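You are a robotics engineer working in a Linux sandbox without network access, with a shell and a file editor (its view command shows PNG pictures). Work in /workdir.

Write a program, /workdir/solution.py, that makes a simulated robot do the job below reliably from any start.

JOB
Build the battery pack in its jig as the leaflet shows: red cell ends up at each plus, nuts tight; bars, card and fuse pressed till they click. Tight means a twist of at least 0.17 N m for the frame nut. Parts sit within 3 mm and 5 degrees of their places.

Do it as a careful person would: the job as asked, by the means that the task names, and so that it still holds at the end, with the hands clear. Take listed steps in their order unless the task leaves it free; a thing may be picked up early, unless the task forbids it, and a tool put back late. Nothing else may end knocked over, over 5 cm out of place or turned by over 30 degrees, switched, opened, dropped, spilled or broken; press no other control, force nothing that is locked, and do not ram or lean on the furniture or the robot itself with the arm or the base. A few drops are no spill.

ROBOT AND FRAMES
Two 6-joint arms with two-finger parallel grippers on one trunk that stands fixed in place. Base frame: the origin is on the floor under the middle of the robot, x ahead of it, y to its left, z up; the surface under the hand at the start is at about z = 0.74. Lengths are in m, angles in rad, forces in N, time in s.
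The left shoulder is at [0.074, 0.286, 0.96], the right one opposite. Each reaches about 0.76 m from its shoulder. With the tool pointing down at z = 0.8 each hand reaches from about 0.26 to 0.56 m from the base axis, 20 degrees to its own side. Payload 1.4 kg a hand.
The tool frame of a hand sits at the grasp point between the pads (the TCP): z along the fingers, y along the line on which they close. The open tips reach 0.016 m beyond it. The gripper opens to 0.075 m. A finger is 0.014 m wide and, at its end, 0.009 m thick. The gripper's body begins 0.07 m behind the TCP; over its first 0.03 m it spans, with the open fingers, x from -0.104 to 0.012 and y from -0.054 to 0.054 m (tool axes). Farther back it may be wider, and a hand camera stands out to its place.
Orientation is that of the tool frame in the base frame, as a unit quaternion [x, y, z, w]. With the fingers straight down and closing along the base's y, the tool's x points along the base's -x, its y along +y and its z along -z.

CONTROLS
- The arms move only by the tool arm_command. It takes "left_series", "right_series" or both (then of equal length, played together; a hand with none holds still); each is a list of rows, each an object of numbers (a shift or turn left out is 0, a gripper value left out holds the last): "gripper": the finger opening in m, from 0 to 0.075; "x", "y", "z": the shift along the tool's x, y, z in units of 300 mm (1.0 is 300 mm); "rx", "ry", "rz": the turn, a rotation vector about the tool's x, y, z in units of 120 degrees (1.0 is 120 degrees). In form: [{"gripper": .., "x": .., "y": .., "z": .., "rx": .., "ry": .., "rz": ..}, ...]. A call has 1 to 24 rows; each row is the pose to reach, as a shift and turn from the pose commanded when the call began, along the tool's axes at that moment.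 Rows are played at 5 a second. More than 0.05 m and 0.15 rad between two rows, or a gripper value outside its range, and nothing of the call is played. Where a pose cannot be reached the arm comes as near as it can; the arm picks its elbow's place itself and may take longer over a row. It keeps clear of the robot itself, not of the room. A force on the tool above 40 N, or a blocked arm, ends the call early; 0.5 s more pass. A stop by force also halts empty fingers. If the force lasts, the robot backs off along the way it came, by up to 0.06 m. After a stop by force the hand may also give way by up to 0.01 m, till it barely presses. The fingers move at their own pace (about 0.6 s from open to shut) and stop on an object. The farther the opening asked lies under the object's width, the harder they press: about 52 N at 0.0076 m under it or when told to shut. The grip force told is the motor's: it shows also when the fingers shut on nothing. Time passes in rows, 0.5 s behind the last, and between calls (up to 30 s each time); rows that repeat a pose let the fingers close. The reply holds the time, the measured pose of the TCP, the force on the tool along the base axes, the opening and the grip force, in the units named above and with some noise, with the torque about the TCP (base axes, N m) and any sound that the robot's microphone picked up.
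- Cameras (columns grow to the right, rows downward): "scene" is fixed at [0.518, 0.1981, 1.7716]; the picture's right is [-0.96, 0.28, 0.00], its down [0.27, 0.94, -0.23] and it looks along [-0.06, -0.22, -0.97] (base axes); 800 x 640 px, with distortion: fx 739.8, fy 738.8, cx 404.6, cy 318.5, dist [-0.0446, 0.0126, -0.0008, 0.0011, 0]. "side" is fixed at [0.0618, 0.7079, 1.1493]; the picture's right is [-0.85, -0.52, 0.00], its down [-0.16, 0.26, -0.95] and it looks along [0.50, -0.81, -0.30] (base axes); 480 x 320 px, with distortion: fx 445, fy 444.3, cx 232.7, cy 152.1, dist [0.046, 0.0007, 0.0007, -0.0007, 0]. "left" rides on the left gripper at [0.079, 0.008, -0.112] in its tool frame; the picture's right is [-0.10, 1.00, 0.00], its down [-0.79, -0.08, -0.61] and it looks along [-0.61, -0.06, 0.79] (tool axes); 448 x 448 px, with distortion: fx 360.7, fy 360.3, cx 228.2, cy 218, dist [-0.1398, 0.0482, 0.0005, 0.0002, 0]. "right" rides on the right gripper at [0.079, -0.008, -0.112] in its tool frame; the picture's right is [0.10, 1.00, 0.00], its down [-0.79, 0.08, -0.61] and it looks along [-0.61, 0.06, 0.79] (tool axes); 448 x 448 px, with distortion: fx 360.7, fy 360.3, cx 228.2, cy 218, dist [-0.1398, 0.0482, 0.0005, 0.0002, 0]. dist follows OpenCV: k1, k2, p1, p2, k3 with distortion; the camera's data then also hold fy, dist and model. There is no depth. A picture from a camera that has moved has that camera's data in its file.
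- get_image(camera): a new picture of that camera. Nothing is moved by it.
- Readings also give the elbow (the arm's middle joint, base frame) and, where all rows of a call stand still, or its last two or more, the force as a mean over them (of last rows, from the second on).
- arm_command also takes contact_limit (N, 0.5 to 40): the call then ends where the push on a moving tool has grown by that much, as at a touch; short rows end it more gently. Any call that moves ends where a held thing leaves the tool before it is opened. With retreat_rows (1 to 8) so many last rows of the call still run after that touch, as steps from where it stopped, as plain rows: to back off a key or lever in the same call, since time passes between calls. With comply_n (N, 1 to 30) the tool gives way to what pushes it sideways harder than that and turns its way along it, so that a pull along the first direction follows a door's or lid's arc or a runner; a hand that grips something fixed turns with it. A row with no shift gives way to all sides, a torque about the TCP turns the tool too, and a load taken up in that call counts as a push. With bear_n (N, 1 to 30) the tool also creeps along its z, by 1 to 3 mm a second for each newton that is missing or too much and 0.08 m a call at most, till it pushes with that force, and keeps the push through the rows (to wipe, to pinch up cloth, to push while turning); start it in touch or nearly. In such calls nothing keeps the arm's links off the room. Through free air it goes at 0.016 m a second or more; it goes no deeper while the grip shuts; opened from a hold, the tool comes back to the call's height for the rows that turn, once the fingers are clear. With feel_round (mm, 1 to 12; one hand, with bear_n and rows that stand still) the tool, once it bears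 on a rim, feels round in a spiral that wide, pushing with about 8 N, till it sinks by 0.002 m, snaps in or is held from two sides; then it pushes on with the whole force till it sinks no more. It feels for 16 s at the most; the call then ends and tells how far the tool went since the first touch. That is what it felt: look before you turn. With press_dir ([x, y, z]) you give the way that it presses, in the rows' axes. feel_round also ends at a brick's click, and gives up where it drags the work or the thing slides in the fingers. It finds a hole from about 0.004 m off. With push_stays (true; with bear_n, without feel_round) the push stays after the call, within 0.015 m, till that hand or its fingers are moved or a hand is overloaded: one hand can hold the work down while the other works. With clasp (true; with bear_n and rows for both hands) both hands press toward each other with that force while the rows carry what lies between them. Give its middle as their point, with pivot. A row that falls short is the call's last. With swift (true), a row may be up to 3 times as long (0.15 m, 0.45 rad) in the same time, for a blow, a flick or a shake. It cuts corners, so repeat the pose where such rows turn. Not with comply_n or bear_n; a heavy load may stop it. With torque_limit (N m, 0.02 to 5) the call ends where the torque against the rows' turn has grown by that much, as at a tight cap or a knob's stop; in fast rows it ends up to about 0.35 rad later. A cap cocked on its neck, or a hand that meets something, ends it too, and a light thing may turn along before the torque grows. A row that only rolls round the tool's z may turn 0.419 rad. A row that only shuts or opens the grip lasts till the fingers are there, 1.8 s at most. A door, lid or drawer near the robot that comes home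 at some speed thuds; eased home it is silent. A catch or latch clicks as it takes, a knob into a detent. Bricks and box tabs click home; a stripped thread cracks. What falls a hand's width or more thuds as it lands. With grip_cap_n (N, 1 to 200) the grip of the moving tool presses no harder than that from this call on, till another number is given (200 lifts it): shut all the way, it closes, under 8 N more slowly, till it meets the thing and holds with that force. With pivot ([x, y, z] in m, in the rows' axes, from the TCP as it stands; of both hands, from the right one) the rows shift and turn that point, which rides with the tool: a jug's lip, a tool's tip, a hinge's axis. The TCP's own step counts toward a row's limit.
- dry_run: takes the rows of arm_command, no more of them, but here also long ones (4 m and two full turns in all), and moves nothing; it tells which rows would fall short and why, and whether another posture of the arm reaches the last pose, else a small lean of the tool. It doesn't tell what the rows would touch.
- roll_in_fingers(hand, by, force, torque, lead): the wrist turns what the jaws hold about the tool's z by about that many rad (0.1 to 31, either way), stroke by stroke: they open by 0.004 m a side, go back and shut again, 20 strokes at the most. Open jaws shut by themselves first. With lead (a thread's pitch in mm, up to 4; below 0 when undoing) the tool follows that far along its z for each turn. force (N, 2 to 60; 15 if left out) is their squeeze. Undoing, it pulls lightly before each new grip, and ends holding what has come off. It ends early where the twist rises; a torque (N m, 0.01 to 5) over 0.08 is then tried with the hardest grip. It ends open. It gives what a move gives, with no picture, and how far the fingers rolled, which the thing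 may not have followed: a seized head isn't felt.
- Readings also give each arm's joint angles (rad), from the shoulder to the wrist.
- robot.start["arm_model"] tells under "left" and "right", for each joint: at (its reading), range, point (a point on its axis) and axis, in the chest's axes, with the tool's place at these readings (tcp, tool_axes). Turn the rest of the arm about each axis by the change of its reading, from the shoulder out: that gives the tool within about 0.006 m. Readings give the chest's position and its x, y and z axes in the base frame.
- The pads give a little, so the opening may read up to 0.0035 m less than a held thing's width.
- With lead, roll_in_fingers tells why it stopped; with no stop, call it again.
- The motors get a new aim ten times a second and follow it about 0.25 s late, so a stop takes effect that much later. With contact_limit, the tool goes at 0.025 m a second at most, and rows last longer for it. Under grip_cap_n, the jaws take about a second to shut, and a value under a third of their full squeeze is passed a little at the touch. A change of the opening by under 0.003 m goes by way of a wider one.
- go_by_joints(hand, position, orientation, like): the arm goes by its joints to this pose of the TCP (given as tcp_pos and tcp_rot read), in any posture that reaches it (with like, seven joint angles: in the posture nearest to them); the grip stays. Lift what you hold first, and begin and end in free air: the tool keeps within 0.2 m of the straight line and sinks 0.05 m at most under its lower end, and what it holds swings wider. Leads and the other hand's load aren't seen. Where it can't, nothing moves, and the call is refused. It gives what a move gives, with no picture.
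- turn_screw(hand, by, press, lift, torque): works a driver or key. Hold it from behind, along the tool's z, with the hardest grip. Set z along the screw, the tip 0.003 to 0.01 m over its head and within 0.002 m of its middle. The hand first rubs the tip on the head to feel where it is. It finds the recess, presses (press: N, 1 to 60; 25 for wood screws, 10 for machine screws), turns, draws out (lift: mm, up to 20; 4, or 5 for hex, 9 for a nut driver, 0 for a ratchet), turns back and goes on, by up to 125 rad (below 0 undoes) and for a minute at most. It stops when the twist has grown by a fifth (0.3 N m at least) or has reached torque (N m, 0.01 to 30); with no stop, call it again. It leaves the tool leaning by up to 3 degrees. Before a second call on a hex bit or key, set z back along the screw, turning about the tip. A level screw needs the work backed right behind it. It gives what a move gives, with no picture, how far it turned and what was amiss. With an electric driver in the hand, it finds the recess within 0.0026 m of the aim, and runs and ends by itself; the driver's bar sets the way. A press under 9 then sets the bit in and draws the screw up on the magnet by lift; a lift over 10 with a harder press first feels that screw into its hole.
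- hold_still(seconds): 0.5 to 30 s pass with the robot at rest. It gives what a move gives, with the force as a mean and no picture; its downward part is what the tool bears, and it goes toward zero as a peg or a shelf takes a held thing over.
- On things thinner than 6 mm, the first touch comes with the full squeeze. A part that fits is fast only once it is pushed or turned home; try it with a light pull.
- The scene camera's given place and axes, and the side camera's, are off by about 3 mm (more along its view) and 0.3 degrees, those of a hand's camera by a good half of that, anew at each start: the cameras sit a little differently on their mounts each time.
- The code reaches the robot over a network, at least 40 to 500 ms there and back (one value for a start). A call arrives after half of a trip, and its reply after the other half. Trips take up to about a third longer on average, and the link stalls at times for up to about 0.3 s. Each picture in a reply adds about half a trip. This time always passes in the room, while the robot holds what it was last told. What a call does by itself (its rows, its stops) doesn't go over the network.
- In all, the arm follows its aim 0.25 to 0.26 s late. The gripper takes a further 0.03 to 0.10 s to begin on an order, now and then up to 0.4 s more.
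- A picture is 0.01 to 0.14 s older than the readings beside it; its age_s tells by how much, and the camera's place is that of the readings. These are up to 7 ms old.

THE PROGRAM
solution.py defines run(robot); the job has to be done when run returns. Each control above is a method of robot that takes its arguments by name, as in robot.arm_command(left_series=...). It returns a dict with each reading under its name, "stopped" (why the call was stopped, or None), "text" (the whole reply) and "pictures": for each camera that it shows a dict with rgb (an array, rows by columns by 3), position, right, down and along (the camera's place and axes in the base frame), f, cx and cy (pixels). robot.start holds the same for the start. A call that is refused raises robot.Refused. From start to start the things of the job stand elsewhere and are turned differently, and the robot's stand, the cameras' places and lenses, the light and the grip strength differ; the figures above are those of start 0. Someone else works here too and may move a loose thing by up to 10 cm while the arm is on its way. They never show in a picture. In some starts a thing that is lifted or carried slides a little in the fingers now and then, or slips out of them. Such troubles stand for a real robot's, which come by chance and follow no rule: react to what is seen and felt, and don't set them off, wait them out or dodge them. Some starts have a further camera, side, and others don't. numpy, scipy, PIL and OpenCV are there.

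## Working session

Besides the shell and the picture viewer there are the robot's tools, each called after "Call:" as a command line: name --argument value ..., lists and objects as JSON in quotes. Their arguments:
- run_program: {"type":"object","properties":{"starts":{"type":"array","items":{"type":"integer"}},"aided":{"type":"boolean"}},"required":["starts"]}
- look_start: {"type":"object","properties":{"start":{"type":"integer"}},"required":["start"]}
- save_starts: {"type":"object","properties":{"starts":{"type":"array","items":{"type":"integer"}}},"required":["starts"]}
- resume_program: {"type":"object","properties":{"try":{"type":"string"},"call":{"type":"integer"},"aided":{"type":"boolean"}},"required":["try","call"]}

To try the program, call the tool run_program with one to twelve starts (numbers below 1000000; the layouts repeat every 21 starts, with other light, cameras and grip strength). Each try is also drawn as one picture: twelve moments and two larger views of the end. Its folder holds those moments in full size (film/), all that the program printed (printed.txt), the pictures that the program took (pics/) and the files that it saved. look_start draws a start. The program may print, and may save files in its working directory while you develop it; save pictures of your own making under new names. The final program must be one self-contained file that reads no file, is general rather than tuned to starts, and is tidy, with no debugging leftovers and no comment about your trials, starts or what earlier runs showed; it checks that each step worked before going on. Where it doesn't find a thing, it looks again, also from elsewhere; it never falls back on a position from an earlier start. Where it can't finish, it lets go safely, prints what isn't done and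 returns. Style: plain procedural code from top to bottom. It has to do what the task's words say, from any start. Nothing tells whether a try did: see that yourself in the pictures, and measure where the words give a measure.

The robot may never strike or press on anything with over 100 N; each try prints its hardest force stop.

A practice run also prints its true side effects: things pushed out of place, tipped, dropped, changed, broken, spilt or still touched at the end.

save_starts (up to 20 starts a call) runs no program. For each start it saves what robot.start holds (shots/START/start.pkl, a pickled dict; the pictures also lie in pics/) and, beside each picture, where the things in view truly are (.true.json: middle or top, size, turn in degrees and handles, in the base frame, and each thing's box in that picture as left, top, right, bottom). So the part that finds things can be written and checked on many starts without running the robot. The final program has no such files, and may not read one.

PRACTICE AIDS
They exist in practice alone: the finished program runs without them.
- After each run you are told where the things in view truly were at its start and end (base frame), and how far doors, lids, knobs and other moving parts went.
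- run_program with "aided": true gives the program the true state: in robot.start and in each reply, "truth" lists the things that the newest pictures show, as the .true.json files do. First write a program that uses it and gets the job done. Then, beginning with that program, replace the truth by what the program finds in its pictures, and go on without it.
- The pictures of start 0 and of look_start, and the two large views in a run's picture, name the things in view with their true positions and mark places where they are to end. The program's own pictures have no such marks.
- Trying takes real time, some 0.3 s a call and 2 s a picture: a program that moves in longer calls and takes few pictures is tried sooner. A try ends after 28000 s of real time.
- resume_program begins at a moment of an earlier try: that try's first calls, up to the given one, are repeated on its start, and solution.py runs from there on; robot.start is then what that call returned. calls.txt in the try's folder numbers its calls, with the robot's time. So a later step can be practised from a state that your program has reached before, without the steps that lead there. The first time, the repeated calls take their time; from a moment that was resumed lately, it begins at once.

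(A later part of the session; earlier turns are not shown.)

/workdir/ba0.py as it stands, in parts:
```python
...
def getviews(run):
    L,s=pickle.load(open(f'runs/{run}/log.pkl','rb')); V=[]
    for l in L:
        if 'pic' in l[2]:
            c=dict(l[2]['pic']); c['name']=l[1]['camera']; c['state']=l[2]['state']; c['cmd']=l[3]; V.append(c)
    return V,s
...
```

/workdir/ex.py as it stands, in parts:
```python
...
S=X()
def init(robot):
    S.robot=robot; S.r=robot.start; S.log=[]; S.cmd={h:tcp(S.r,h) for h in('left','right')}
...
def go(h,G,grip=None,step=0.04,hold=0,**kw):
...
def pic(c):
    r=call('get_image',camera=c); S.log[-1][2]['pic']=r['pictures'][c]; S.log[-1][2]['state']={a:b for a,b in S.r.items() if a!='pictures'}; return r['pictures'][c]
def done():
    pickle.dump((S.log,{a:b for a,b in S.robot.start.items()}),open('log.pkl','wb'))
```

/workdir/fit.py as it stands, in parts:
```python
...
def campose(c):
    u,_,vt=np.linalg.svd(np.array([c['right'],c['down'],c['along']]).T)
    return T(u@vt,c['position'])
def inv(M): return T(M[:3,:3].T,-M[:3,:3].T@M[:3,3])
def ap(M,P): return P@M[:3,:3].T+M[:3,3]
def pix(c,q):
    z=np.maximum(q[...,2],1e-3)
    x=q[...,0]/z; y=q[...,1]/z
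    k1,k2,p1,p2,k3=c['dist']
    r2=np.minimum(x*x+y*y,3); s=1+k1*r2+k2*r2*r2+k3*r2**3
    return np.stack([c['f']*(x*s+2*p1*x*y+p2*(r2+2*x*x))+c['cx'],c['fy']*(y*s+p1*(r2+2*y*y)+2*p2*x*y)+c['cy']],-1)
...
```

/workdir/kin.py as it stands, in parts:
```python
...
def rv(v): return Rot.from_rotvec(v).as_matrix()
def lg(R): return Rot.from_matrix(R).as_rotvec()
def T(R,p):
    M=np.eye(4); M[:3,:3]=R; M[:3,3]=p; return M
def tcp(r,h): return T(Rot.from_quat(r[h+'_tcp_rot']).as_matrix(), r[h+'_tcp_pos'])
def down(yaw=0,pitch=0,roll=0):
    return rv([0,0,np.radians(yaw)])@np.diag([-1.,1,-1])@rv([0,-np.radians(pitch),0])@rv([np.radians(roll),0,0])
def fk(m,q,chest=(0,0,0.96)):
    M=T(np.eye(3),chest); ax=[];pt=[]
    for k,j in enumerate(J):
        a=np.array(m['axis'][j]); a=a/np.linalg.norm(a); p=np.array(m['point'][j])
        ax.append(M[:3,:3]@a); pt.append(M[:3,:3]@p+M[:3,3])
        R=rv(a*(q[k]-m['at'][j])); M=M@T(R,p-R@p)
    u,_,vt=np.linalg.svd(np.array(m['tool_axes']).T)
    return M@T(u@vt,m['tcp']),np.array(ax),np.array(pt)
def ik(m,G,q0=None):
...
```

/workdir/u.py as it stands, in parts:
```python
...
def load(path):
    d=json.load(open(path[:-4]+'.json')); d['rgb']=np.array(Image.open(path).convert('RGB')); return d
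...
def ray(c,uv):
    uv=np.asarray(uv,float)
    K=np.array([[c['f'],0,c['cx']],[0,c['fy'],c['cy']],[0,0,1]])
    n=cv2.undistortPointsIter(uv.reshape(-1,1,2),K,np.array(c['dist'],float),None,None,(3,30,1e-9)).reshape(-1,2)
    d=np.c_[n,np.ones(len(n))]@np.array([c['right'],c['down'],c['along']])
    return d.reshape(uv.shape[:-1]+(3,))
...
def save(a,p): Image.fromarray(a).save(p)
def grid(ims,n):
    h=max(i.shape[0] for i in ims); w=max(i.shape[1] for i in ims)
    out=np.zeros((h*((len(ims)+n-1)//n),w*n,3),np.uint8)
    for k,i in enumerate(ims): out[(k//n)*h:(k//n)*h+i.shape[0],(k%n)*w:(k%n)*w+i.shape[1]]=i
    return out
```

Call:
run_program --starts '[2]'

```text
start 2: the program ran to its end; ended at 57 s after 61 calls; force stops 0; side effects: none; picture: runs/006_start2/film.png
truly, at the start (base frame, m): 
truly, at the end (base frame, m): 
0.878] err mm [ 0.1  0.4 -2.7] deg [ 0.   0.3 -0.3] F [0.2, -0.4, -0.8] gap 0.0747 
35 left t 33.3 cmd [0.38  0.15  0.877] err mm [ 0.2  0.4 -1.7] deg [ 0.   0.3 -0.3] F [0.7, -0.4, -0.5] gap 0.0747 
36 left t 34.2 cmd [0.38  0.15  0.876] err mm [ 0.   0.4 -1. ] deg [ 0.   0.3 -0.3] F [1.4, -0.5, -0.6] gap 0.0747 
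37 left t 35.0 cmd [0.38  0.15  0.875] err mm [-0.4  0.5 -0.4] deg [ 0.   0.5 -0.3] F [1.9, -0.2, 0.4] gap 0.0747 
38 left t 35.9 cmd [0.38  0.15  0.874] err mm [-0.8  1.1 -0.7] deg [ 0.1  0.5 -0.3] F [-1.9, 1.2, 0.5] gap 0.0747 
39 left t 36.8 cmd [0.38  0.15  0.872] err mm [-0.7  0.6  0.1] deg [ 0.   0.3 -0.3] F [2.2, -1.0, 1.2] gap 0.0747 
40 left t 37.7 cmd [0.38 0.15 0.87] err mm [-0.3  0.5  0.7] deg [ 0.   0.2 -0.3] F [1.4, 0.5, 1.3] gap 0.0747 
41 left t 38.5 cmd [0.38  0.15  0.865] err mm [-0.6  0.4  0.7] deg [ 0.   0.2 -0.3] F [0.3, 0.3, -0.7] gap 0.0747 
42 left t 39.4 cmd [0.38 0.15 0.86] err mm [-1.1  0.5  0.8] deg [ 0.   0.2 -0.3] F [0.1, -0.8, 1.2] gap 0.0747 
43 left t 40.3 cmd [0.38  0.15  0.855] err mm [-1.1  1.   1.4] deg [ 0.   0.3 -0.3] F [-1.2, 0.4, 0.3] gap 0.0747 
44 left t 41.1 cmd [0.38 0.15 0.85] err mm [-1.1  0.6  0.7] deg [ 0.   0.2 -0.3] F [0.1, 0.4, 1.1] gap 0.0747 
45 left t 42.0 cmd [0.38  0.15  0.845] err mm [0.  0.5 1.3] deg [ 0.   0.2 -0.2] F [1.8, -1.6, 1.0] gap 0.0747 
46 left t 42.9 cmd [0.38 0.15 0.84] err mm [ 0.   0.5 -0.2] deg [ 0.   0.3 -0.2] F [-1.0, 1.7, 2.0] gap 0.0747 
47 left t 43.7 cmd [0.38  0.15  0.835] err mm [-0.1  0.7  0.8] deg [ 0.   0.2 -0.2] F [-0.5, 0.2, 1.0] gap 0.0747 
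48 left t 44.6 cmd [0.38 0.15 0.83] err mm [0.1 0.7 0.4] deg [ 0.   0.2 -0.2] F [-0.1, 1.1, 1.1] gap 0.0747 
49 left t 45.6 cmd [0.38 0.15 0.87] err mm [-0.1  1.9 -1.8] deg [ 0.   0.3 -0.1] F [0.1, -0.4, -1.0] gap 0.0747 
real 43.793710708618164
50 left t 47.1 cmd [0.38 0.15 0.87] err mm [ 0.2  2.  -1.3] deg [ 0.   0.3 -0.1] F [-0.4, -1.2, -1.2] gap 0.0747 
52 left t 49.0 cmd [0.38 0.15 0.87] err mm [ 0.1  2.2 -0.5] deg [ 0.1  0.  -0.2] F [-0.5, 1.4, -0.9] gap 0.0598 
54 left t 50.9 cmd [0.38 0.15 0.87] err mm [ 0.1  2.  -0.3] deg [ 0.1  0.  -0.2] F [-0.5, 0.4, -0.3] gap 0.0454 
56 left t 52.8 cmd [0.38 0.15 0.87] err mm [1.1 2.2 0.2] deg [ 0.  -0.1 -0.1] F [1.2, -1.2, 0.0] gap 0.0301 
58 left t 54.7 cmd [0.38 0.15 0.87] err mm [ 0.3  2.6 -0.3] deg [0.1 0.  0. ] F [0.9, -1.4, -0.1] gap 0.015 
60 left t 56.6 cmd [0.38 0.15 0.87] err mm [ 0.2  2.4 -0.4] deg [ 0.1  0.  -0.1] F [0.3, -1.8, 0.1] gap 0.0 
real 59.86365270614624
```

```bash
cd /workdir; cat > k2.py <<'EOF'
from ba0 import *
np.set_printoptions(linewidth=200,suppress=True)
L,s=pickle.load(open('runs/006_start2/log.pkl','rb')); m=s['arm_model']['left']; h='left'
for n,k,r,cmd in L[:50]:
    if n!='arm_command': continue
    q=np.array(r[h+'_joint angles'])[J]; M=tcp(r,h); qm,_=ik(m,M,q); qc,_=ik(m,cmd[h],q)
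    F,ax,pt=fk(m,qm); A=np.c_[np.cross(ax,F[:3,3]-pt),ax]; tau=A@np.r_[r[h+'_wrist_force'],r[h+'_moment']]
    print(((cmd[h][:3,3]-[.38,.15,.87])*1e3).round(0),((M[:3,3]-[.38,.15,.87])*1e3).round(1),'c-m',((qc-qm)*1e3).round(0),'tau',tau.round(2))
EOF
python3 k2.py; grep real runs/006_start2/printed.txt
```

```text
[0. 0. 0.] [ 0.   0.3 -0.9] c-m [ 2. -6.  4. -4.  2. -2.] tau [-0.01  0.42  1.07  0.73  0.03 -0.05]
[0. 0. 0.] [ 0.1  0.3 -1. ] c-m [ 2. -6.  4. -4.  2. -2.] tau [ 0.06  0.3   0.7   0.51 -0.03 -0.01]
[0. 0. 0.] [ 0.2  0.3 -1. ] c-m [ 2. -6.  5. -4.  2. -2.] tau [-0.09  0.15  0.63  0.49  0.06 -0.  ]
[0. 0. 0.] [ 0.3  0.3 -1. ] c-m [ 2. -7.  5. -4.  2. -2.] tau [ 0.12  0.11  0.41  0.34 -0.07  0.  ]
[1. 0. 0.] [ 1.5 -0.6 -0.3] c-m [ 1. -5.  7. -4.  3. -3.] tau [ 0.13  0.29  0.84  0.62 -0.04 -0.02]
[2. 0. 0.] [ 2.9 -0.9 -0.3] c-m [ 0. -5.  7. -3.  3. -4.] tau [ 0.08  0.59  1.53  1.07  0.01 -0.09]
[3. 0. 0.] [ 3.5 -0.4 -0.3] c-m [ 1. -3.  4. -1.  3. -3.] tau [ 0.28  0.23  0.82  0.62 -0.16  0.02]
[4. 0. 0.] [ 5.4 -1.1 -0.3] c-m [ 0. -8. 10. -4.  3. -4.] tau [ 0.07  0.27  1.24  0.97 -0.   -0.04]
[6. 0. 0.] [ 7.7 -1.1  0.3] c-m [ 1. -8. 13. -7.  3. -3.] tau [ 0.41  0.15  1.08  0.89 -0.18  0.01]
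[8. 0. 0.] [ 8.7 -1.6  0.7] c-m [-2. -3.  8. -4.  2. -6.] tau [ 0.12  0.27  0.97  0.74 -0.05 -0.03]
[7. 0. 0.] [ 8.5 -1.2  0.8] c-m [-0. -5. 11. -6.  2. -4.] tau [-0.2  -0.24 -0.36 -0.21  0.04  0.03]
[6. 0. 0.] [ 7. -1.  0.] c-m [ -0. -10.  15. -10.   2.  -4.] tau [-0.01 -0.11 -0.75 -0.66 -0.03  0.06]
[5. 0. 0.] [ 5.8 -0.2  0. ] c-m [ 2. -8. 12. -9.  2. -2.] tau [ 0.16 -0.22 -0.96 -0.77 -0.08  0.1 ]
[4. 0. 0.] [ 4.1 -0.1 -0.4] c-m [  1. -10.  13. -12.   2.  -1.] tau [-0.03  0.5   0.42  0.05  0.01 -0.06]
[2. 0. 0.] [ 2.2  0.2 -0.1] c-m [  1. -10.  13. -13.   2.   1.] tau [-0.16 -0.09 -0.95 -0.83  0.08  0.07]
[0. 0. 0.] [-0.5  0.8 -1.3] c-m [ 2. -8.  5. -7.  2.  2.] tau [ 0.31  0.07 -0.03 -0.05 -0.17  0.02]
[0. 1. 0.] [-0.3  1.4 -0.8] c-m [  2.  -9.   8. -10.   2.  -0.] tau [-0.09  0.02 -0.31 -0.29  0.03 -0.03]
[0. 2. 0.] [-0.7  2.5 -1.4] c-m [ 1. -6.  2. -4.  1. -3.] tau [-0.28  0.19 -0.46 -0.55  0.11  0.01]
[0. 3. 0.] [-0.1  3.8 -1.5] c-m [ 3. -8.  4. -5.  1. -1.] tau [ 0.06 -0.01 -0.25 -0.22 -0.08  0.09]
[0. 4. 0.] [-0.2  4.6 -0.9] c-m [ 2. -7.  6. -7.  1. -2.] tau [-0.03 -0.14 -0.76 -0.63  0.    0.1 ]
[0. 6. 0.] [-0.9  6.  -0.8] c-m [ 1. -3.  0. -3.  2. -3.] tau [ 0.18 -0.22 -1.1  -0.88 -0.13  0.13]
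[0. 8. 0.] [-0.5  7.5 -0.9] c-m [-1. -7.  6. -7.  1. -5.] tau [ 0.22 -0.24 -0.96 -0.74 -0.15  0.1 ]
[0. 7. 0.] [-0.6  7.5 -0.9] c-m [ 2. -6.  4. -6.  1. -2.] tau [ 0.36 -0.48 -1.08 -0.67 -0.17  0.1 ]
[0. 6. 0.] [-0.8  6.9 -0.9] c-m [ 2. -5.  2. -5.  1.  0.] tau [-0.14 -0.26 -0.46 -0.24  0.02  0.  ]
[0. 5. 0.] [-1.1  6.3 -0.7] c-m [ 3. -3.  0. -5.  1.  3.] tau [ 0.29  0.06  0.05 -0.   -0.17  0.05]
[0. 4. 0.] [ 0.1  4.4 -0.2] c-m [ 1. -4.  4. -4.  1.  3.] tau [-0.04 -0.23 -0.3  -0.08  0.01  0.01]
[0. 2. 0.] [ 0.2  2.9 -0.2] c-m [ 3. -3.  3. -3.  3.  9.] tau [-0.11  0.37  0.66  0.36  0.08 -0.04]
[0. 0. 0.] [ 0.6  0.8 -0.6] c-m [ 3. -5.  4. -2.  3.  9.] tau [-0.21  0.35  0.96  0.67  0.1  -0.05]
[0. 0. 1.] [0.8 0.7 0.3] c-m [ 3. -4.  3. -0.  3.  7.] tau [ 0.02  0.36  0.54  0.25  0.05 -0.08]
[0. 0. 2.] [0.3 0.2 0.7] c-m [ 2. -5.  2.  0.  3.  8.] tau [-0.26  0.19  0.55  0.4   0.12 -0.07]
[0. 0. 3.] [0.3 0.2 1.5] c-m [ 1. -6.  3. -0.  1.  7.] tau [-0.09  0.32  0.38  0.13  0.07 -0.09]
[0. 0. 4.] [0.3 0.2 2.7] c-m [ 1. -8.  6. -3.  2.  7.] tau [ 0.05  0.43  0.36  0.04 -0.01 -0.02]
[0. 0. 6.] [0.2 0.4 3.8] c-m [ 1. -8.  3.  0.  2.  7.] tau [-0.04  0.51  0.23 -0.16  0.06 -0.04]
[0. 0. 8.] [0.1 0.4 5.3] c-m [ 1. -8.  1.  2.  2.  7.] tau [ 0.12  0.21  0.03 -0.14 -0.08 -0.  ]
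[0. 0. 7.] [0.2 0.4 5.3] c-m [ 1. -8.  4. -2.  2.  7.] tau [ 0.09  0.07 -0.18 -0.24 -0.02 -0.05]
[0. 0. 6.] [0.  0.4 5. ] c-m [ 1. -6.  4. -4.  2.  7.] tau [-0.02  0.06 -0.36 -0.39 -0.01 -0.01]
[0. 0. 5.] [-0.4  0.5  4.6] c-m [ 1. -6.  6. -7.  3.  7.] tau [-0.19 -0.31 -0.67 -0.44  0.07 -0.02]
[0. 0. 4.] [-0.8  1.1  3.3] c-m [ 2. -5.  3. -6.  1.  8.] tau [-0.09  0.04  0.61  0.56  0.08 -0.06]
[0. 0. 2.] [-0.7  0.6  2.1] c-m [ 1. -2.  3. -6.  2.  7.] tau [ 0.05 -0.61 -1.   -0.53 -0.03 -0.02]
[0. 0. 0.] [-0.3  0.5  0.7] c-m [ 1. -1.  4. -7.  2.  7.] tau [-0.37 -0.53 -0.61 -0.21  0.13 -0.02]
[ 0.  0. -5.] [-0.6  0.4 -4.3] c-m [ 0. -0.  3. -6.  1.  6.] tau [-0.12  0.24  0.11 -0.04  0.06 -0.03]
[  0.   0. -10.] [-1.1  0.5 -9.2] c-m [ 0.  2.  0. -5.  1.  6.] tau [ 0.26 -0.42 -0.34 -0.03 -0.17  0.02]
[  0.   0. -15.] [ -1.1   1.  -13.6] c-m [  2.   1.   3. -10.   2.   8.] tau [ 0.03  0.03  0.36  0.32 -0.06  0.  ]
[  0.   0. -20.] [ -1.1   0.6 -19.3] c-m [ 0.  2. -0. -5.  1.  6.] tau [-0.13 -0.34 -0.17  0.08  0.05 -0.03]
[  0.   0. -25.] [  0.    0.5 -23.7] c-m [ 1. -1.  7. -9.  2.  5.] tau [ 0.24 -0.57 -0.94 -0.48 -0.13  0.07]
[  0.   0. -30.] [  0.    0.5 -30.2] c-m [ 2. -5.  6. -7.  2.  6.] tau [-0.39 -0.42  0.22  0.52  0.15 -0.07]
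[  0.   0. -35.] [ -0.1   0.7 -34.2] c-m [ 2. -1.  4. -7.  2.  6.] tau [ 0.03 -0.25  0.01  0.18 -0.04 -0.03]
[  0.   0. -40.] [  0.1   0.7 -39.6] c-m [ 2. -2.  5. -6.  1.  6.] tau [-0.33 -0.28 -0.    0.19  0.12 -0.06]
[0. 0. 0.] [-0.1  1.9 -1.8] c-m [ 5. -5. -2.  1.  2.  7.] tau [ 0.09  0.27  0.08 -0.14 -0.05  0.04]
[0. 0. 0.] [ 0.2  2.  -1.3] c-m [ 6. -5.  1. -2.  2.  8.] tau [ 0.46  0.39  0.21 -0.07 -0.19  0.03]
real 43.793710708618164
real 59.86365270614624
```

```bash
cd /workdir; cat > e4.py <<'EOF'
def dry(h,G):
    A=S.cmd[h]; d=A[:3,:3].T@(G[:3,3]-A[:3,3]); w=lg(A[:3,:3].T@G[:3,:3])
    row=dict(zip(('x','y','z','rx','ry','rz'),map(float,np.r_[d/0.3,w/np.radians(120)])))
    r=S.robot.dry_run(**{h+'_series':[row]}); return r
def run(robot):
    init(robot); h='left'; t0=time.time(); print('start',t0)
    go(h,T(down(0),[.36,.12,.88]))
    for y in(-0.09,0.0,0.12):
        for p in(30,45,55,65):
            r=dry(h,T(down(0,p),[.355,y,.78])); print(y,p,r['text'][:330])
    print(r.keys())
    print('real',time.time()-t0)
    go(h,T(down(0,40),[.5,.12,1.05]))
    sc=np.array(robot.start['pictures']['scene']['position'])
    p=np.array([.58,.05,1.15]); v=sc-p; v/=np.linalg.norm(v)
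    z=np.array([1,-.5,0]); z=z-v*(z@v); z/=np.linalg.norm(z)
    go(h,T(np.c_[-v,np.cross(z,-v),z],p)); pic('scene')
    go(h,T(np.c_[-v,np.cross(z,-v),z],p),grip=0.02,hold=3); pic('scene')
    for s in(1,-1):
        R=np.c_[np.cross(s*v,z),s*v,z]
        go(h,T(np.c_[-v,np.cross(z,-v),z],p))
        go(h,T(R,p)); pic('scene'); pic(h)
    print('real',time.time()-t0)
    done()
EOF
cat kin.py ex.py e4.py > solution.py
```

```text
(no output)
```

Call:
run_program --starts '[2,3,0]'

```text
start 2: the program ran to its end; ended at 21 s after 26 calls; force stops 0; side effects: none; picture: runs/007_start2/film.png
truly, at the start (base frame, m): 
truly, at the end (base frame, m): 
start 1797843965.9123995
1 left t 1.4 cmd [0.36 0.12 0.88] err mm [ 0.1 -0.4 -0.3] deg [ 0.1  0.  -0.1] F [-1.2, 1.1, 0.1] gap 0.0747 
-0.09 30 every row is in reach
-0.09 45 every row is in reach
-0.09 55 every row is in reach
-0.09 65 every row is in reach
0.0 30 every row is in reach
0.0 45 every row is in reach
0.0 55 every row is in reach
0.0 65 every row is in reach
0.12 30 every row is in reach
0.12 45 every row is in reach
0.12 55 every row is in reach
0.12 65 every row is in reach
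dict_keys(['stopped', 'text', 'every row is in reach', 'pictures'])
real 4.295230388641357
2 left t 5.2 cmd [0.5  0.12 1.05] err mm [ 4.1 -0.7 -1. ] deg [-0.3  0.2  0. ] F [-3.4, 2.7, -1.8] gap 0.0747 
3 left t 7.3 cmd [0.58 0.05 1.15] err mm [ 0.   1.2 -1.6] deg [-0.1  0.2  0.5] F [1.8, -1.1, 2.4] gap 0.0747 
5 left t 9.4 cmd [0.58 0.05 1.15] err mm [ 0.  -0.1 -1.1] deg [-0.1 -0.1  0.2] F [-2.5, 2.4, -0.7] gap 0.02 
7 left t 10.5 cmd [0.58 0.05 1.15] err mm [ 0.1 -0.1 -1.1] deg [-0.1 -0.1  0.2] F [-2.0, 1.1, -1.4] gap 0.02 
8 left t 13.8 cmd [0.58 0.05 1.15] err mm [-0.1 -1.  -3.6] deg [0.2 0.5 0.1] F [1.0, -1.2, -0.7] gap 0.02 
11 left t 17.6 cmd [0.58 0.05 1.15] err mm [-0.2 -0.3  1.6] deg [ 0.4 -0.1  0.3] F [-3.1, 0.9, -1.3] gap 0.02 
12 left t 20.8 cmd [0.58 0.05 1.15] err mm [ 0.7  0.2 -2.7] deg [0.5 0.2 0.2] F [2.3, -1.4, 1.4] gap 0.02 
real 24.60227108001709

start 3: the program ran to its end; ended at 27 s after 26 calls; force stops 0; side effects: none; picture: runs/007_start3/film.png
truly, at the start (base frame, m): 
truly, at the end (base frame, m): 
start 1797843965.580662
1 left t 1.7 cmd [0.36 0.12 0.88] err mm [-0.8 -0.5  1.4] deg [-0.1 -0.1  0.2] F [1.3, -1.6, 0.3] gap 0.0749 
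-0.09 30 every row is in reach
-0.09 45 every row is in reach
-0.09 55 every row is in reach
-0.09 65 every row is in reach
0.0 30 every row is in reach
0.0 45 every row is in reach
0.0 55 every row is in reach
0.0 65 every row is in reach
0.12 30 every row is in reach
0.12 45 every row is in reach
0.12 55 every row is in reach
0.12 65 every row is in reach
dict_keys(['stopped', 'text', 'every row is in reach', 'pictures'])
real 5.772865533828735
2 left t 8.1 cmd [0.5  0.12 1.05] err mm [ 0.9 -0.2  0.6] deg [-0.5  0.2 -0. ] F [2.3, -2.2, 1.8] gap 0.0749 
3 left t 10.4 cmd [0.58 0.05 1.15] err mm [-0.2  2.8  0.8] deg [-0.1  0.2  0.5] F [0.3, 0.3, 1.5] gap 0.0749 
5 left t 12.9 cmd [0.58 0.05 1.15] err mm [0.4 1.5 0.3] deg [-0.2  0.   0.3] F [1.1, -0.9, 1.6] gap 0.0202 
7 left t 14.5 cmd [0.58 0.05 1.15] err mm [0.3 1.4 0.2] deg [-0.2  0.   0.3] F [1.3, -0.5, 0.5] gap 0.0202 
8 left t 18.0 cmd [0.58 0.05 1.15] err mm [ 0.3 -0.2 -1.7] deg [-0.1  0.4  0.1] F [0.7, -2.2, 0.2] gap 0.0202 
11 left t 22.5 cmd [0.58 0.05 1.15] err mm [-0.2  1.   1.7] deg [ 0.2 -0.4  0.3] F [-3.3, 1.8, -2.9] gap 0.0202 
12 left t 26.0 cmd [0.58 0.05 1.15] err mm [ 0.8  1.2 -1.6] deg [ 0.4  0.3 -0. ] F [1.6, -1.1, 1.9] gap 0.0202 
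real 25.811167001724243

start 0: the program ran to its end; ended at 31 s after 26 calls; force stops 0; side effects: none; picture: runs/007_start0/film.png
truly, at the start (base frame, m): 
truly, at the end (base frame, m): 
start 1797843965.5842733
1 left t 1.6 cmd [0.36 0.12 0.88] err mm [ 0.1  0.3 -0.2] deg [ 0.3 -0.3  0.1] F [-1.5, 1.0, 0.2] gap 0.0748 
-0.09 30 every row is in reach
-0.09 45 every row is in reach
-0.09 55 every row is in reach
-0.09 65 every row is in reach
0.0 30 every row is in reach
0.0 45 every row is in reach
0.0 55 every row is in reach
0.0 65 every row is in reach
0.12 30 every row is in reach
0.12 45 every row is in reach
0.12 55 every row is in reach
0.12 65 every row is in reach
dict_keys(['stopped', 'text', 'every row is in reach', 'pictures'])
real 6.681659936904907
2 left t 9.9 cmd [0.5  0.12 1.05] err mm [-0.1 -0.2  0. ] deg [-0.1  0.3  0.2] F [-4.3, 2.3, -2.4] gap 0.0748 
3 left t 12.7 cmd [0.58 0.05 1.15] err mm [0.  0.4 0.9] deg [-0.2  0.   0.2] F [-0.4, 0.5, 1.9] gap 0.0748 
5 left t 15.5 cmd [0.58 0.05 1.15] err mm [-0.2 -0.5  0. ] deg [-0.1  0.2  0.2] F [-2.8, 0.0, 0.1] gap 0.0199 
7 left t 17.5 cmd [0.58 0.05 1.15] err mm [-0.1 -0.5  0. ] deg [-0.1  0.2  0.2] F [-1.3, 0.8, -0.1] gap 0.0199 
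8 left t 21.1 cmd [0.58 0.05 1.15] err mm [0.  0.6 0.2] deg [-0.1  0.4  0. ] F [-1.6, 0.9, 1.4] gap 0.0199 
11 left t 26.1 cmd [0.58 0.05 1.15] err mm [ 0.4 -0.3 -0.7] deg [0.3 0.  0.2] F [2.9, -2.2, 1.6] gap 0.0199 
12 left t 29.7 cmd [0.58 0.05 1.15] err mm [0.3 0.3 0.5] deg [ 0.3 -0.1  0.1] F [-0.5, -0.5, 1.6] gap 0.0199 
real 30.31066107749939
```

```bash
cd /workdir; grep -E "^(real|start)" runs/00[789]*/printed.txt; ls runs
```

```text
runs/007_start0/printed.txt:start 1797843965.5842733
runs/007_start0/printed.txt:real 6.681659936904907
runs/007_start0/printed.txt:real 30.31066107749939
runs/007_start2/printed.txt:start 1797843965.9123995
runs/007_start2/printed.txt:real 4.295230388641357
runs/007_start2/printed.txt:real 24.60227108001709
runs/007_start3/printed.txt:start 1797843965.580662
runs/007_start3/printed.txt:real 5.772865533828735
runs/007_start3/printed.txt:real 25.811167001724243
001_start0
003_start0
004_start2
005_start2
006_start2
007_start0
007_start2
007_start3
```

```bash
cd /workdir; cat > g1.py <<'EOF'
from ba0 import *
V,s=getviews('007_start2'); V=[c for c in V if c['name']=='scene']
ims=[]
for c,ax,off in zip(V,(1,1,0,0),(0,0,0,0)):
    M=tcp(c['state'],'left'); res=.0005
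    a=np.arange(-.13,.13,res); z=np.arange(-.22,.03,res); A,Z=np.meshgrid(a,z)
    P=np.zeros(A.shape+(3,)); P[...,ax]=A; P[...,2]=Z
    uv=pix(c,ap(inv(campose(c))@M,P)).astype(np.float32)
    o=cv2.remap(c['rgb'],uv[...,0],uv[...,1],cv2.INTER_CUBIC); o=(255*(o/255.)**.6).astype(np.uint8)
    for i in range(-120,130,20):
        cv2.putText(o,str(i),(int((i+130)*2)-12,495),0,.35,(255,255,0))
        for k in range(-220,30,20):
            cv2.circle(o,((i+130)*2,(k+220)*2),1,(255,0,0),-1); cv2.putText(o,str(k),(0,(k+220)*2+4),0,.35,(255,255,0))
    ims.append(cv2.resize(o,None,fx=1.4,fy=1.4))
save(grid(ims,2),'v/a.png')
EOF
python3 g1.py
```

```text
(no output)
```

View /workdir/v/a.png

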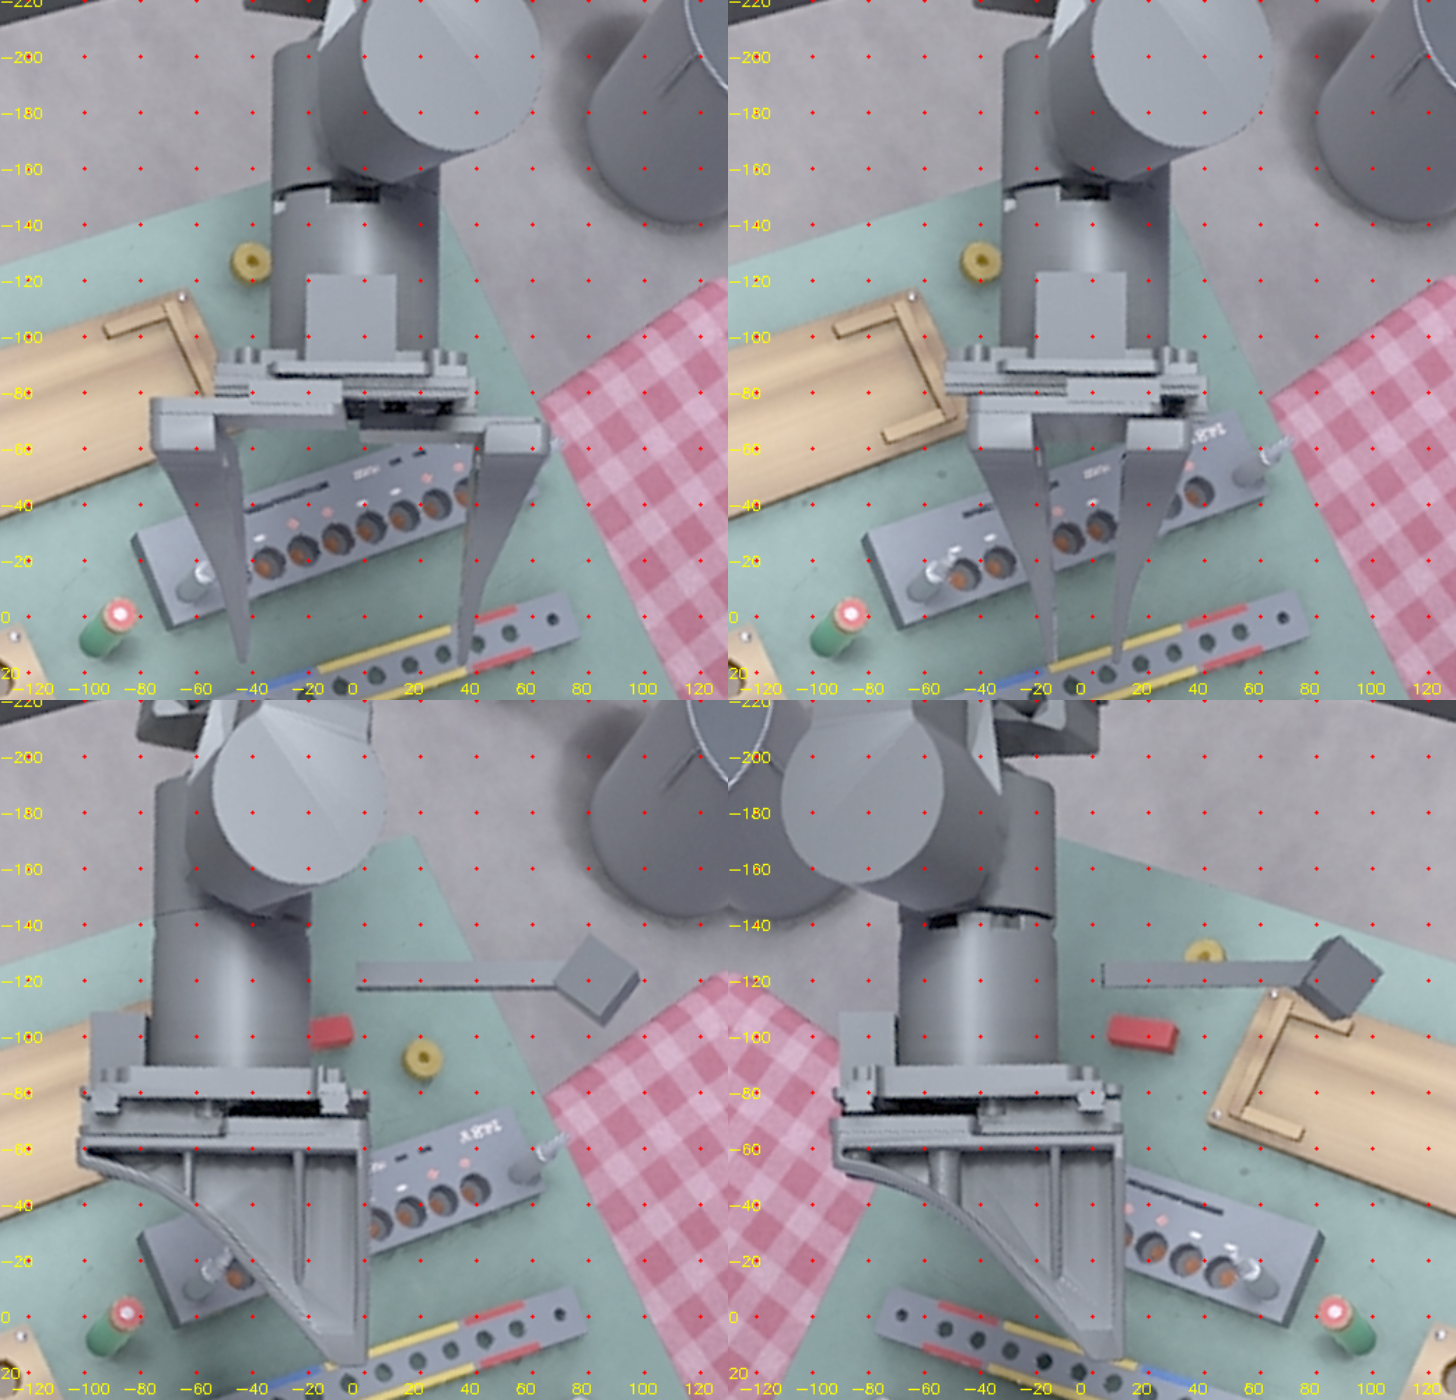

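```bash
cd /workdir; cat > k3.py <<'EOF'
from ba0 import *
from scipy.optimize import least_squares
np.set_printoptions(linewidth=200,suppress=True)
V,O,D,z0=pickle.load(open('v/ba2.pkl','rb'))
m=pickle.load(open('shots/2/start.pkl','rb'))['arm_model']
def X6(x): return T(rv(x[3:]),x[:3])
for h in('left','right'):
  data=[]
  for c in V:
    if c['name']!=h or c['i'] in(20,38,40): continue
    r=c['state']; Tr=tcp(r,h); X=inv(Tr)@campose(c); q=np.array(r[h+'_joint angles'])[J]; F,ax,pt=fk(m[h],q)
    com=[(pt[1]+pt[2])/2,(pt[2]+pt[3])/2,F[:3,3]-F[:3,2]*.14]; ms=[1.4,1.2,1.2]
    tau=np.array([sum(ms[k]*np.cross(com[k]-pt[j],[0,0,-9.8])@ax[j] for k in range(min(max(j-1,0),2),3)) for j in range(6)])
    data.append((q,F,Tr,X,c['C'],tau))
  for name,on in(('joints',[1,0,0,0,0]),('+base',[1,1,0,0,0]),('+mount',[1,1,1,0,0]),('+sag',[1,1,1,1,0]),('+gain',[1,1,1,0,1]),('all',[1,1,1,1,1])):
    def res(x,pr=True):
        x=x.reshape(5,6); y=x*np.array(on)[:,None]; out=[]
        for q,F,Tr,X,C,tau in data:
            E=X6(y[1])@fk(m[h],q+y[0]+y[3]*tau+y[4]*(q-[.4,.6,1.5,.9,1.57,0]))[0]@inv(F)@Tr@X6(y[2])
            Tt=C@inv(X); out.append(np.r_[(Tt[:3,3]-E[:3,3])*1e3,lg(Tt[:3,:3]@E[:3,:3].T)*200])
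        if not pr: return np.array(out)
        return np.r_[np.ravel(out),(x/np.array([[.1]*6,[.005]*3+[.01]*3,[.002]*3+[.005]*3,[.01]*6,[.02]*6])).ravel()*.5]
    s=least_squares(res,np.zeros(30),loss='soft_l1',x_scale=.01); r=res(s.x,False)
    print(h,name,'rms mm',r[:,:3].std(0).round(2),'deg',np.degrees(r[:,3:].std(0)/200).round(2))
    if name in('+mount','+sag','all'): print((s.x.reshape(5,6)*1e3).round(1))
EOF
python3 k3.py
```

```text
left joints rms mm [1.95 1.89 0.96] deg [0.31 0.2  0.24]
left +base rms mm [1.09 1.5  0.55] deg [0.24 0.17 0.24]
left +mount rms mm [0.89 1.55 0.57] deg [0.24 0.17 0.24]
[[-25.1  25.3  -4.8  -6.6 -23.7 -13.3]
 [ 18.2  -7.7   2.2  -2.5 -22.4 -14.8]
 [  0.1   0.1  -1.9   0.3  -0.1  -0. ]
 [  0.    0.    0.    0.    0.    0. ]
 [  0.    0.    0.    0.    0.    0. ]]
left +sag rms mm [0.7  1.47 0.56] deg [0.22 0.17 0.24]
[[-24.8  12.8  -8.5  -6.4 -23.9 -13.4]
 [ 17.4  -7.8   2.6  -2.  -20.2 -14.6]
 [  0.2   0.3  -0.9  -0.5   0.3  -0.3]
 [ -0.    0.4   3.2   6.1  -1.8  -0. ]
 [  0.    0.    0.    0.    0.    0. ]]
left +gain rms mm [0.5  1.15 0.56] deg [0.23 0.16 0.27]
left all rms mm [0.47 1.15 0.53] deg [0.23 0.15 0.27]
[[-20.5  -7.2   2.3  -4.4 -24.5 -12. ]
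 [ 11.7  -4.4   0.6   0.9 -13.9 -11.4]
 [ -0.5   0.2  -1.6  -1.2  -0.6  -0.3]
 [  0.    2.   -0.4   3.2  -5.1   0.8]
 [-15.8 -15.4  -6.3  -6.4  -1.8  -1.5]]
right joints rms mm [2.65 4.08 3.26] deg [0.31 0.17 0.11]
right +base rms mm [1.26 1.37 0.45] deg [0.16 0.18 0.12]
right +mount rms mm [0.66 1.28 0.45] deg [0.16 0.17 0.12]
[[ -2.5  20.1 -14.4  68.6  20.9 -49.2]
 [ 27.5  -1.4  -0.7   2.2 -14.2  12.9]
 [ -1.6   0.9  -0.2   3.8  -2.   -0.4]
 [  0.    0.    0.    0.    0.    0. ]
 [  0.    0.    0.    0.    0.    0. ]]
right +sag rms mm [0.6  0.95 0.37] deg [0.13 0.11 0.12]
[[ -0.7  -0.8 -16.   67.3  21.7 -47.6]
 [ 27.3  -1.4   1.2   2.2 -12.1  13. ]
 [  0.    1.    2.5   3.6   5.7  -0.3]
 [  0.    1.1   2.9  13.2  16.   -0. ]
 [  0.    0.    0.    0.    0.    0. ]]
right +gain rms mm [0.46 0.64 0.49] deg [0.14 0.12 0.13]
right all rms mm [0.47 0.62 0.42] deg [0.13 0.1  0.14]
[[ -0.4   5.1 -18.7  69.3  22.4 -46.7]
 [ 21.7  -2.9  -0.5   1.6  -7.   11.8]
 [ -0.4   1.3   0.8   4.    3.6  -0.5]
 [ -0.    0.3   2.    8.3  11.2   0.4]
 [-13.3   0.6  -3.5  -5.    0.   -2.4]]
```

```bash
cd /workdir; cat > g2.py <<'EOF'
from ba0 import *
from u import ray
np.set_printoptions(linewidth=200,suppress=True)
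V,s=getviews('006_start2')
save(grid([(255*(c['rgb']/255.)**.7).astype(np.uint8) for c in V],3),'v/a.png')
X=inv(tcp(V[0]['state'],'left'))@campose(V[0]); print(X)
def curves(c):
    g=cv2.GaussianBlur(c['rgb'].astype(np.float32).max(2),(0,0),.6); out={k:[] for k in range(4)}
    for v in range(158,335):
        r=g[v]; dark=r<85; runs=[]; u=0
        while u<448:
            if dark[u]:
                a=u
                while u<448 and dark[u]: u+=1
                runs.append((a,u-1))
            u+=1
        gap=c['state']['left_finger_gap']
        for f,sgn in enumerate((-1,1)):
            uc=pix(c,ap(inv(X),np.array([0,sgn*(gap/2+.003),.008])))[0]
            rr=[x for x in runs if x[0]-4<=uc+sgn*max(0,v-185)*.1<=x[1]+4 and x[1]-x[0]>2]
            if not rr: continue
            for e,(u0,d) in enumerate(((rr[0][0],-1),(rr[0][1],1))):
                if not 4<u0<443: continue
                p=np.abs(np.gradient(r[u0-4:u0+5])); i=p[1:-1].argmax()+1
                out[2*f+e].append((u0-4+i+.5*(p[i-1]-p[i+1])/(p[i-1]-2*p[i]+p[i+1]-1e-6),v))
    return out
C=[curves(c) for c in V[:4]]
for k in range(4):
    sgn=-1 if k<2 else 1; rows=[]
    for c,cv in zip(V,C):
        cc=dict(c,position=X[:3,3],right=X[:3,0],down=X[:3,1],along=X[:3,2]); d=ray(cc,np.array(cv[k]))
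        rows.append((np.degrees(np.arctan2(-d[:,0],d[:,2])),d[:,1]/np.hypot(d[:,0],d[:,2]),c['state']['left_finger_gap']*500))
    print('curve',k)
    for a in(31,32,33,34,35,37,39,41,43,45,48,51,54):
        t=np.array([np.median(r[1][np.abs(r[0]-a)<.25]) if (np.abs(r[0]-a)<.25).any() else np.nan for r in rows]); g=np.array([r[2]*sgn for r in rows]); ok=~np.isnan(t)
        if ok.sum()<3: continue
        p=np.polyfit(g[ok],t[ok],1); rho=1/p[0]; y=X[1,3]*1e3+p[1]*rho
        print(a,np.round([X[0,3]*1e3-rho*np.sin(np.radians(a)),y,X[2,3]*1e3+rho*np.cos(np.radians(a))],1),round(np.abs(np.polyval(p,g[ok])-t[ok]).max()*360,1))
EOF
python3 g2.py
```

```text
[[-0.09739081 -0.78593091 -0.61059614  0.07929482]
 [ 0.99524584 -0.07744185 -0.05906335  0.00754211]
 [-0.00086598 -0.61344549  0.78973659 -0.11302632]
 [ 0.          0.          0.          1.        ]]
curve 0
31 [ 6.1 -3.4  8.8] 0.4
32 [ 5.8 -4.3  4.6] 0.3
33 [ 6.  -5.  -0.2] 0.5
34 [ 6.  -5.8 -4.4] 0.5
35 [ 5.8 -6.6 -8.1] 0.4
37 [  8.9  -7.5 -19.6] 5.4
39 [  6.2 -11.2 -22.7] 0.3
41 [ 10.5 -12.4 -33.8] 12.1
43 [ -0.5 -21.3 -27.5] 3.2
45 [  5.8 -18.7 -39.6] 0.3
48 [  5.8 -21.9 -46.8] 0.9
51 [  5.7 -24.7 -53.5] 0.3
54 [ 10.3 -21.8 -62.9] 2.2
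curve 1
31 [ 2.8  0.  14.2] 0.4
32 [-0.1  0.1 14.1] 0.4
33 [-2.8  0.2 13.5] 0.4
34 [-5.3  0.2 12.4] 0.3
35 [-7.2  0.2 10.5] 0.4
37 [-11.    0.2   6.8] 0.3
39 [-23.3  -1.2  13.7] 10.9
41 [-17.6   0.3  -1.5] 0.5
43 [-21.5  -0.1  -4.9] 0.4
45 [-25.2  -0.4  -8.5] 0.3
48 [-30.6  -0.8 -14.1] 0.3
51 [-35.9  -1.2 -19.7] 0.3
54 [-40.2  -1.3 -26.2] 0.2
curve 2
31 [ 251.8  -20.8 -400.1] 6.2
32 [ 246.9   -9.2 -381.3] 7.0
33 [ 157.7   -6.7 -233.8] 24.8
35 [-16.1   2.1  23.3] 2.4
37 [-10.9  -0.4   6.7] 0.2
39 [-19.1   0.3   8.5] 1.0
41 [-10.9  -7.6  -9.3] 9.6
43 [-21.2  -0.1  -5.2] 0.5
45 [-25.1   0.2  -8.6] 0.4
48 [-30.2   0.6 -14.5] 0.6
51 [-35.2   0.9 -20.3] 0.3
54 [-40.5   1.3 -26. ] 0.4
curve 3
31 [ 413.4 -348.8 -669.1] 2.5
32 [ 435.2 -378.6 -682.6] 4.3
35 [ 453.5 -195.3 -647.4] 23.0
37 [  7.8   8.  -18.1] 3.2
39 [  7.2  10.7 -24. ] 0.4
41 [ 15.4  12.2 -39.5] 0.9
43 [  6.4  16.  -34.9] 0.2
45 [  6.9  17.9 -40.6] 0.5
48 [  6.   21.5 -47. ] 0.7
51 [  5.3  23.5 -53.1] 0.2
54 [  4.7  24.  -58.8] 0.5
```

View /workdir/v/a.png

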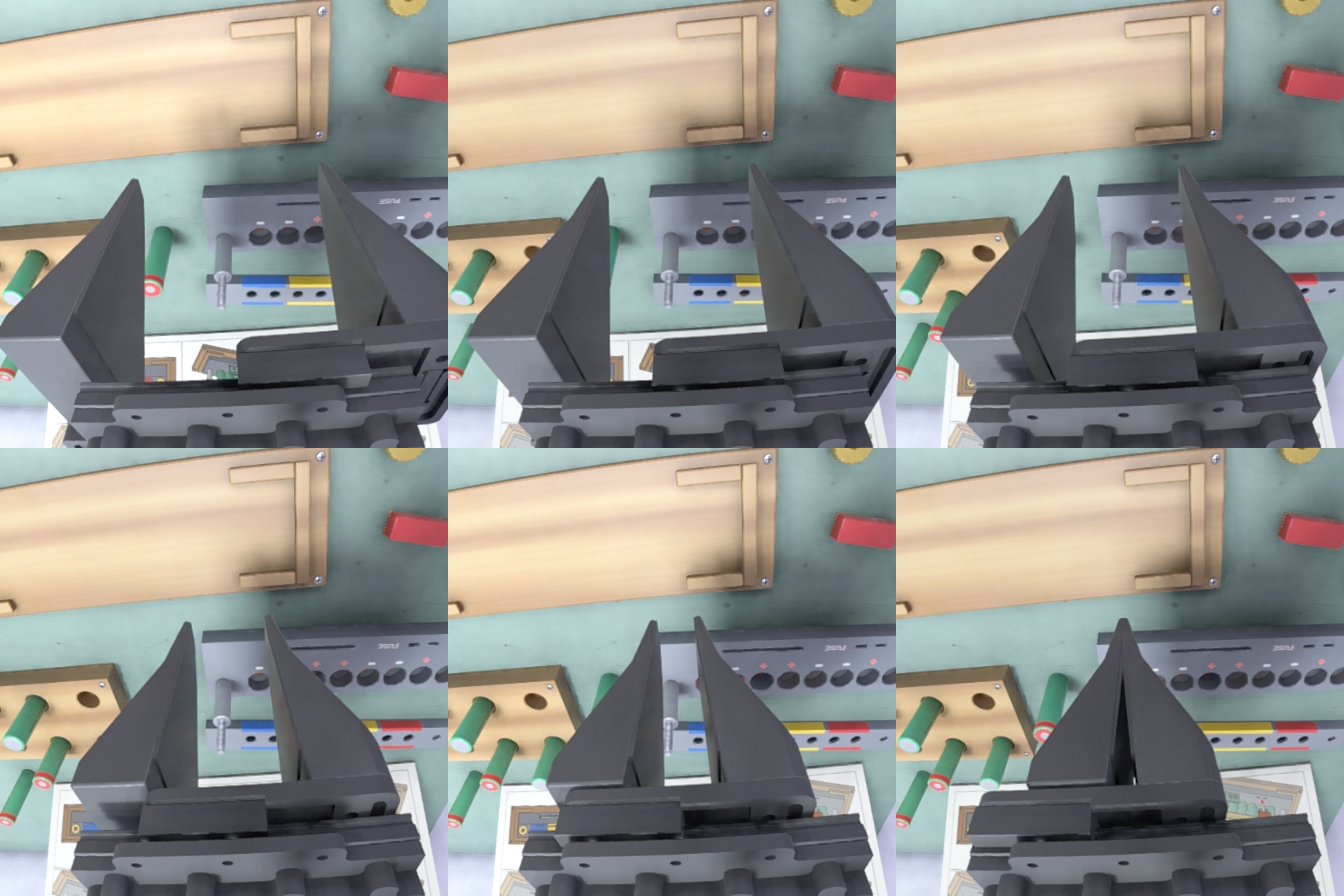

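```bash
cd /workdir; cat > e5.py <<'EOF'
def run(robot):
    init(robot)
    park={'left':T(down(50),[.2,.52,.98]),'right':T(down(-50),[.2,-.52,.98])}
    for h in park: go(h,park[h])
    pic('scene')
    for h,s in(('left',1),('right',-1)):
        for p,y,pi,g in [([.36,.1,.96],-20,0,.075),([.42,.08,.90],-80,20,.05),([.47,.2,.885],0,10,.03),([.40,.12,.88],50,0,.075),([.42,.0,.88],-40,25,.015)]:
            go(h,T(down(y*s,pi),[p[0],p[1]*s-(.05 if s<0 else 0),p[2]]),grip=g); pic(h)
        go(h,park[h],grip=.075)
    done()
EOF
cat kin.py ex.py e5.py | sed 's/^    print(len(S.log).*$//' > solution.py
```

```text
(no output)
```

Call:
run_program --starts '[0,1,2,3,4,5,6,7,8,9,10,11]'

```text
start 0: the program ran to its end; ended at 52 s after 25 calls; force stops 0; side effects: none; picture: runs/008_start0/film.png
truly, at the start (base frame, m): 
truly, at the end (base frame, m):

start 1: the program ran to its end; ended at 40 s after 25 calls; force stops 0; side effects: none; picture: runs/008_start1/film.png
truly, at the start (base frame, m): 
truly, at the end (base frame, m):

start 2: the program ran to its end; ended at 42 s after 25 calls; force stops 0; side effects: none; picture: runs/008_start2/film.png
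truly, at the start (base frame, m): 
truly, at the end (base frame, m):

start 3: the program ran to its end; ended at 48 s after 25 calls; force stops 0; side effects: none; picture: runs/008_start3/film.png
truly, at the start (base frame, m): 
truly, at the end (base frame, m):

start 4: the program ran to its end; ended at 43 s after 25 calls; force stops 0; side effects: none; picture: runs/008_start4/film.png
truly, at the start (base frame, m): 
truly, at the end (base frame, m):

start 5: the program ran to its end; ended at 40 s after 25 calls; force stops 0; side effects: none; picture: runs/008_start5/film.png
truly, at the start (base frame, m): 
truly, at the end (base frame, m):

start 6: the program ran to its end; ended at 40 s after 25 calls; force stops 0; side effects: none; picture: runs/008_start6/film.png
truly, at the start (base frame, m): 
truly, at the end (base frame, m):

start 7: the program ran to its end; ended at 41 s after 25 calls; force stops 0; side effects: none; picture: runs/008_start7/film.png
truly, at the start (base frame, m): 
truly, at the end (base frame, m):

start 8: the program ran to its end; ended at 40 s after 25 calls; force stops 0; side effects: none; picture: runs/008_start8/film.png
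truly, at the start (base frame, m): 
truly, at the end (base frame, m):

start 9: the program ran to its end; ended at 39 s after 25 calls; force stops 0; side effects: none; picture: runs/008_start9/film.png
truly, at the start (base frame, m): 
truly, at the end (base frame, m):

start 10: the program ran to its end; ended at 40 s after 25 calls; force stops 0; side effects: none; picture: runs/008_start10/film.png
truly, at the start (base frame, m): 
truly, at the end (base frame, m):

start 11: the program ran to its end; ended at 39 s after 25 calls; force stops 0; side effects: none; picture: runs/008_start11/film.png
truly, at the start (base frame, m): 
truly, at the end (base frame, m):
```

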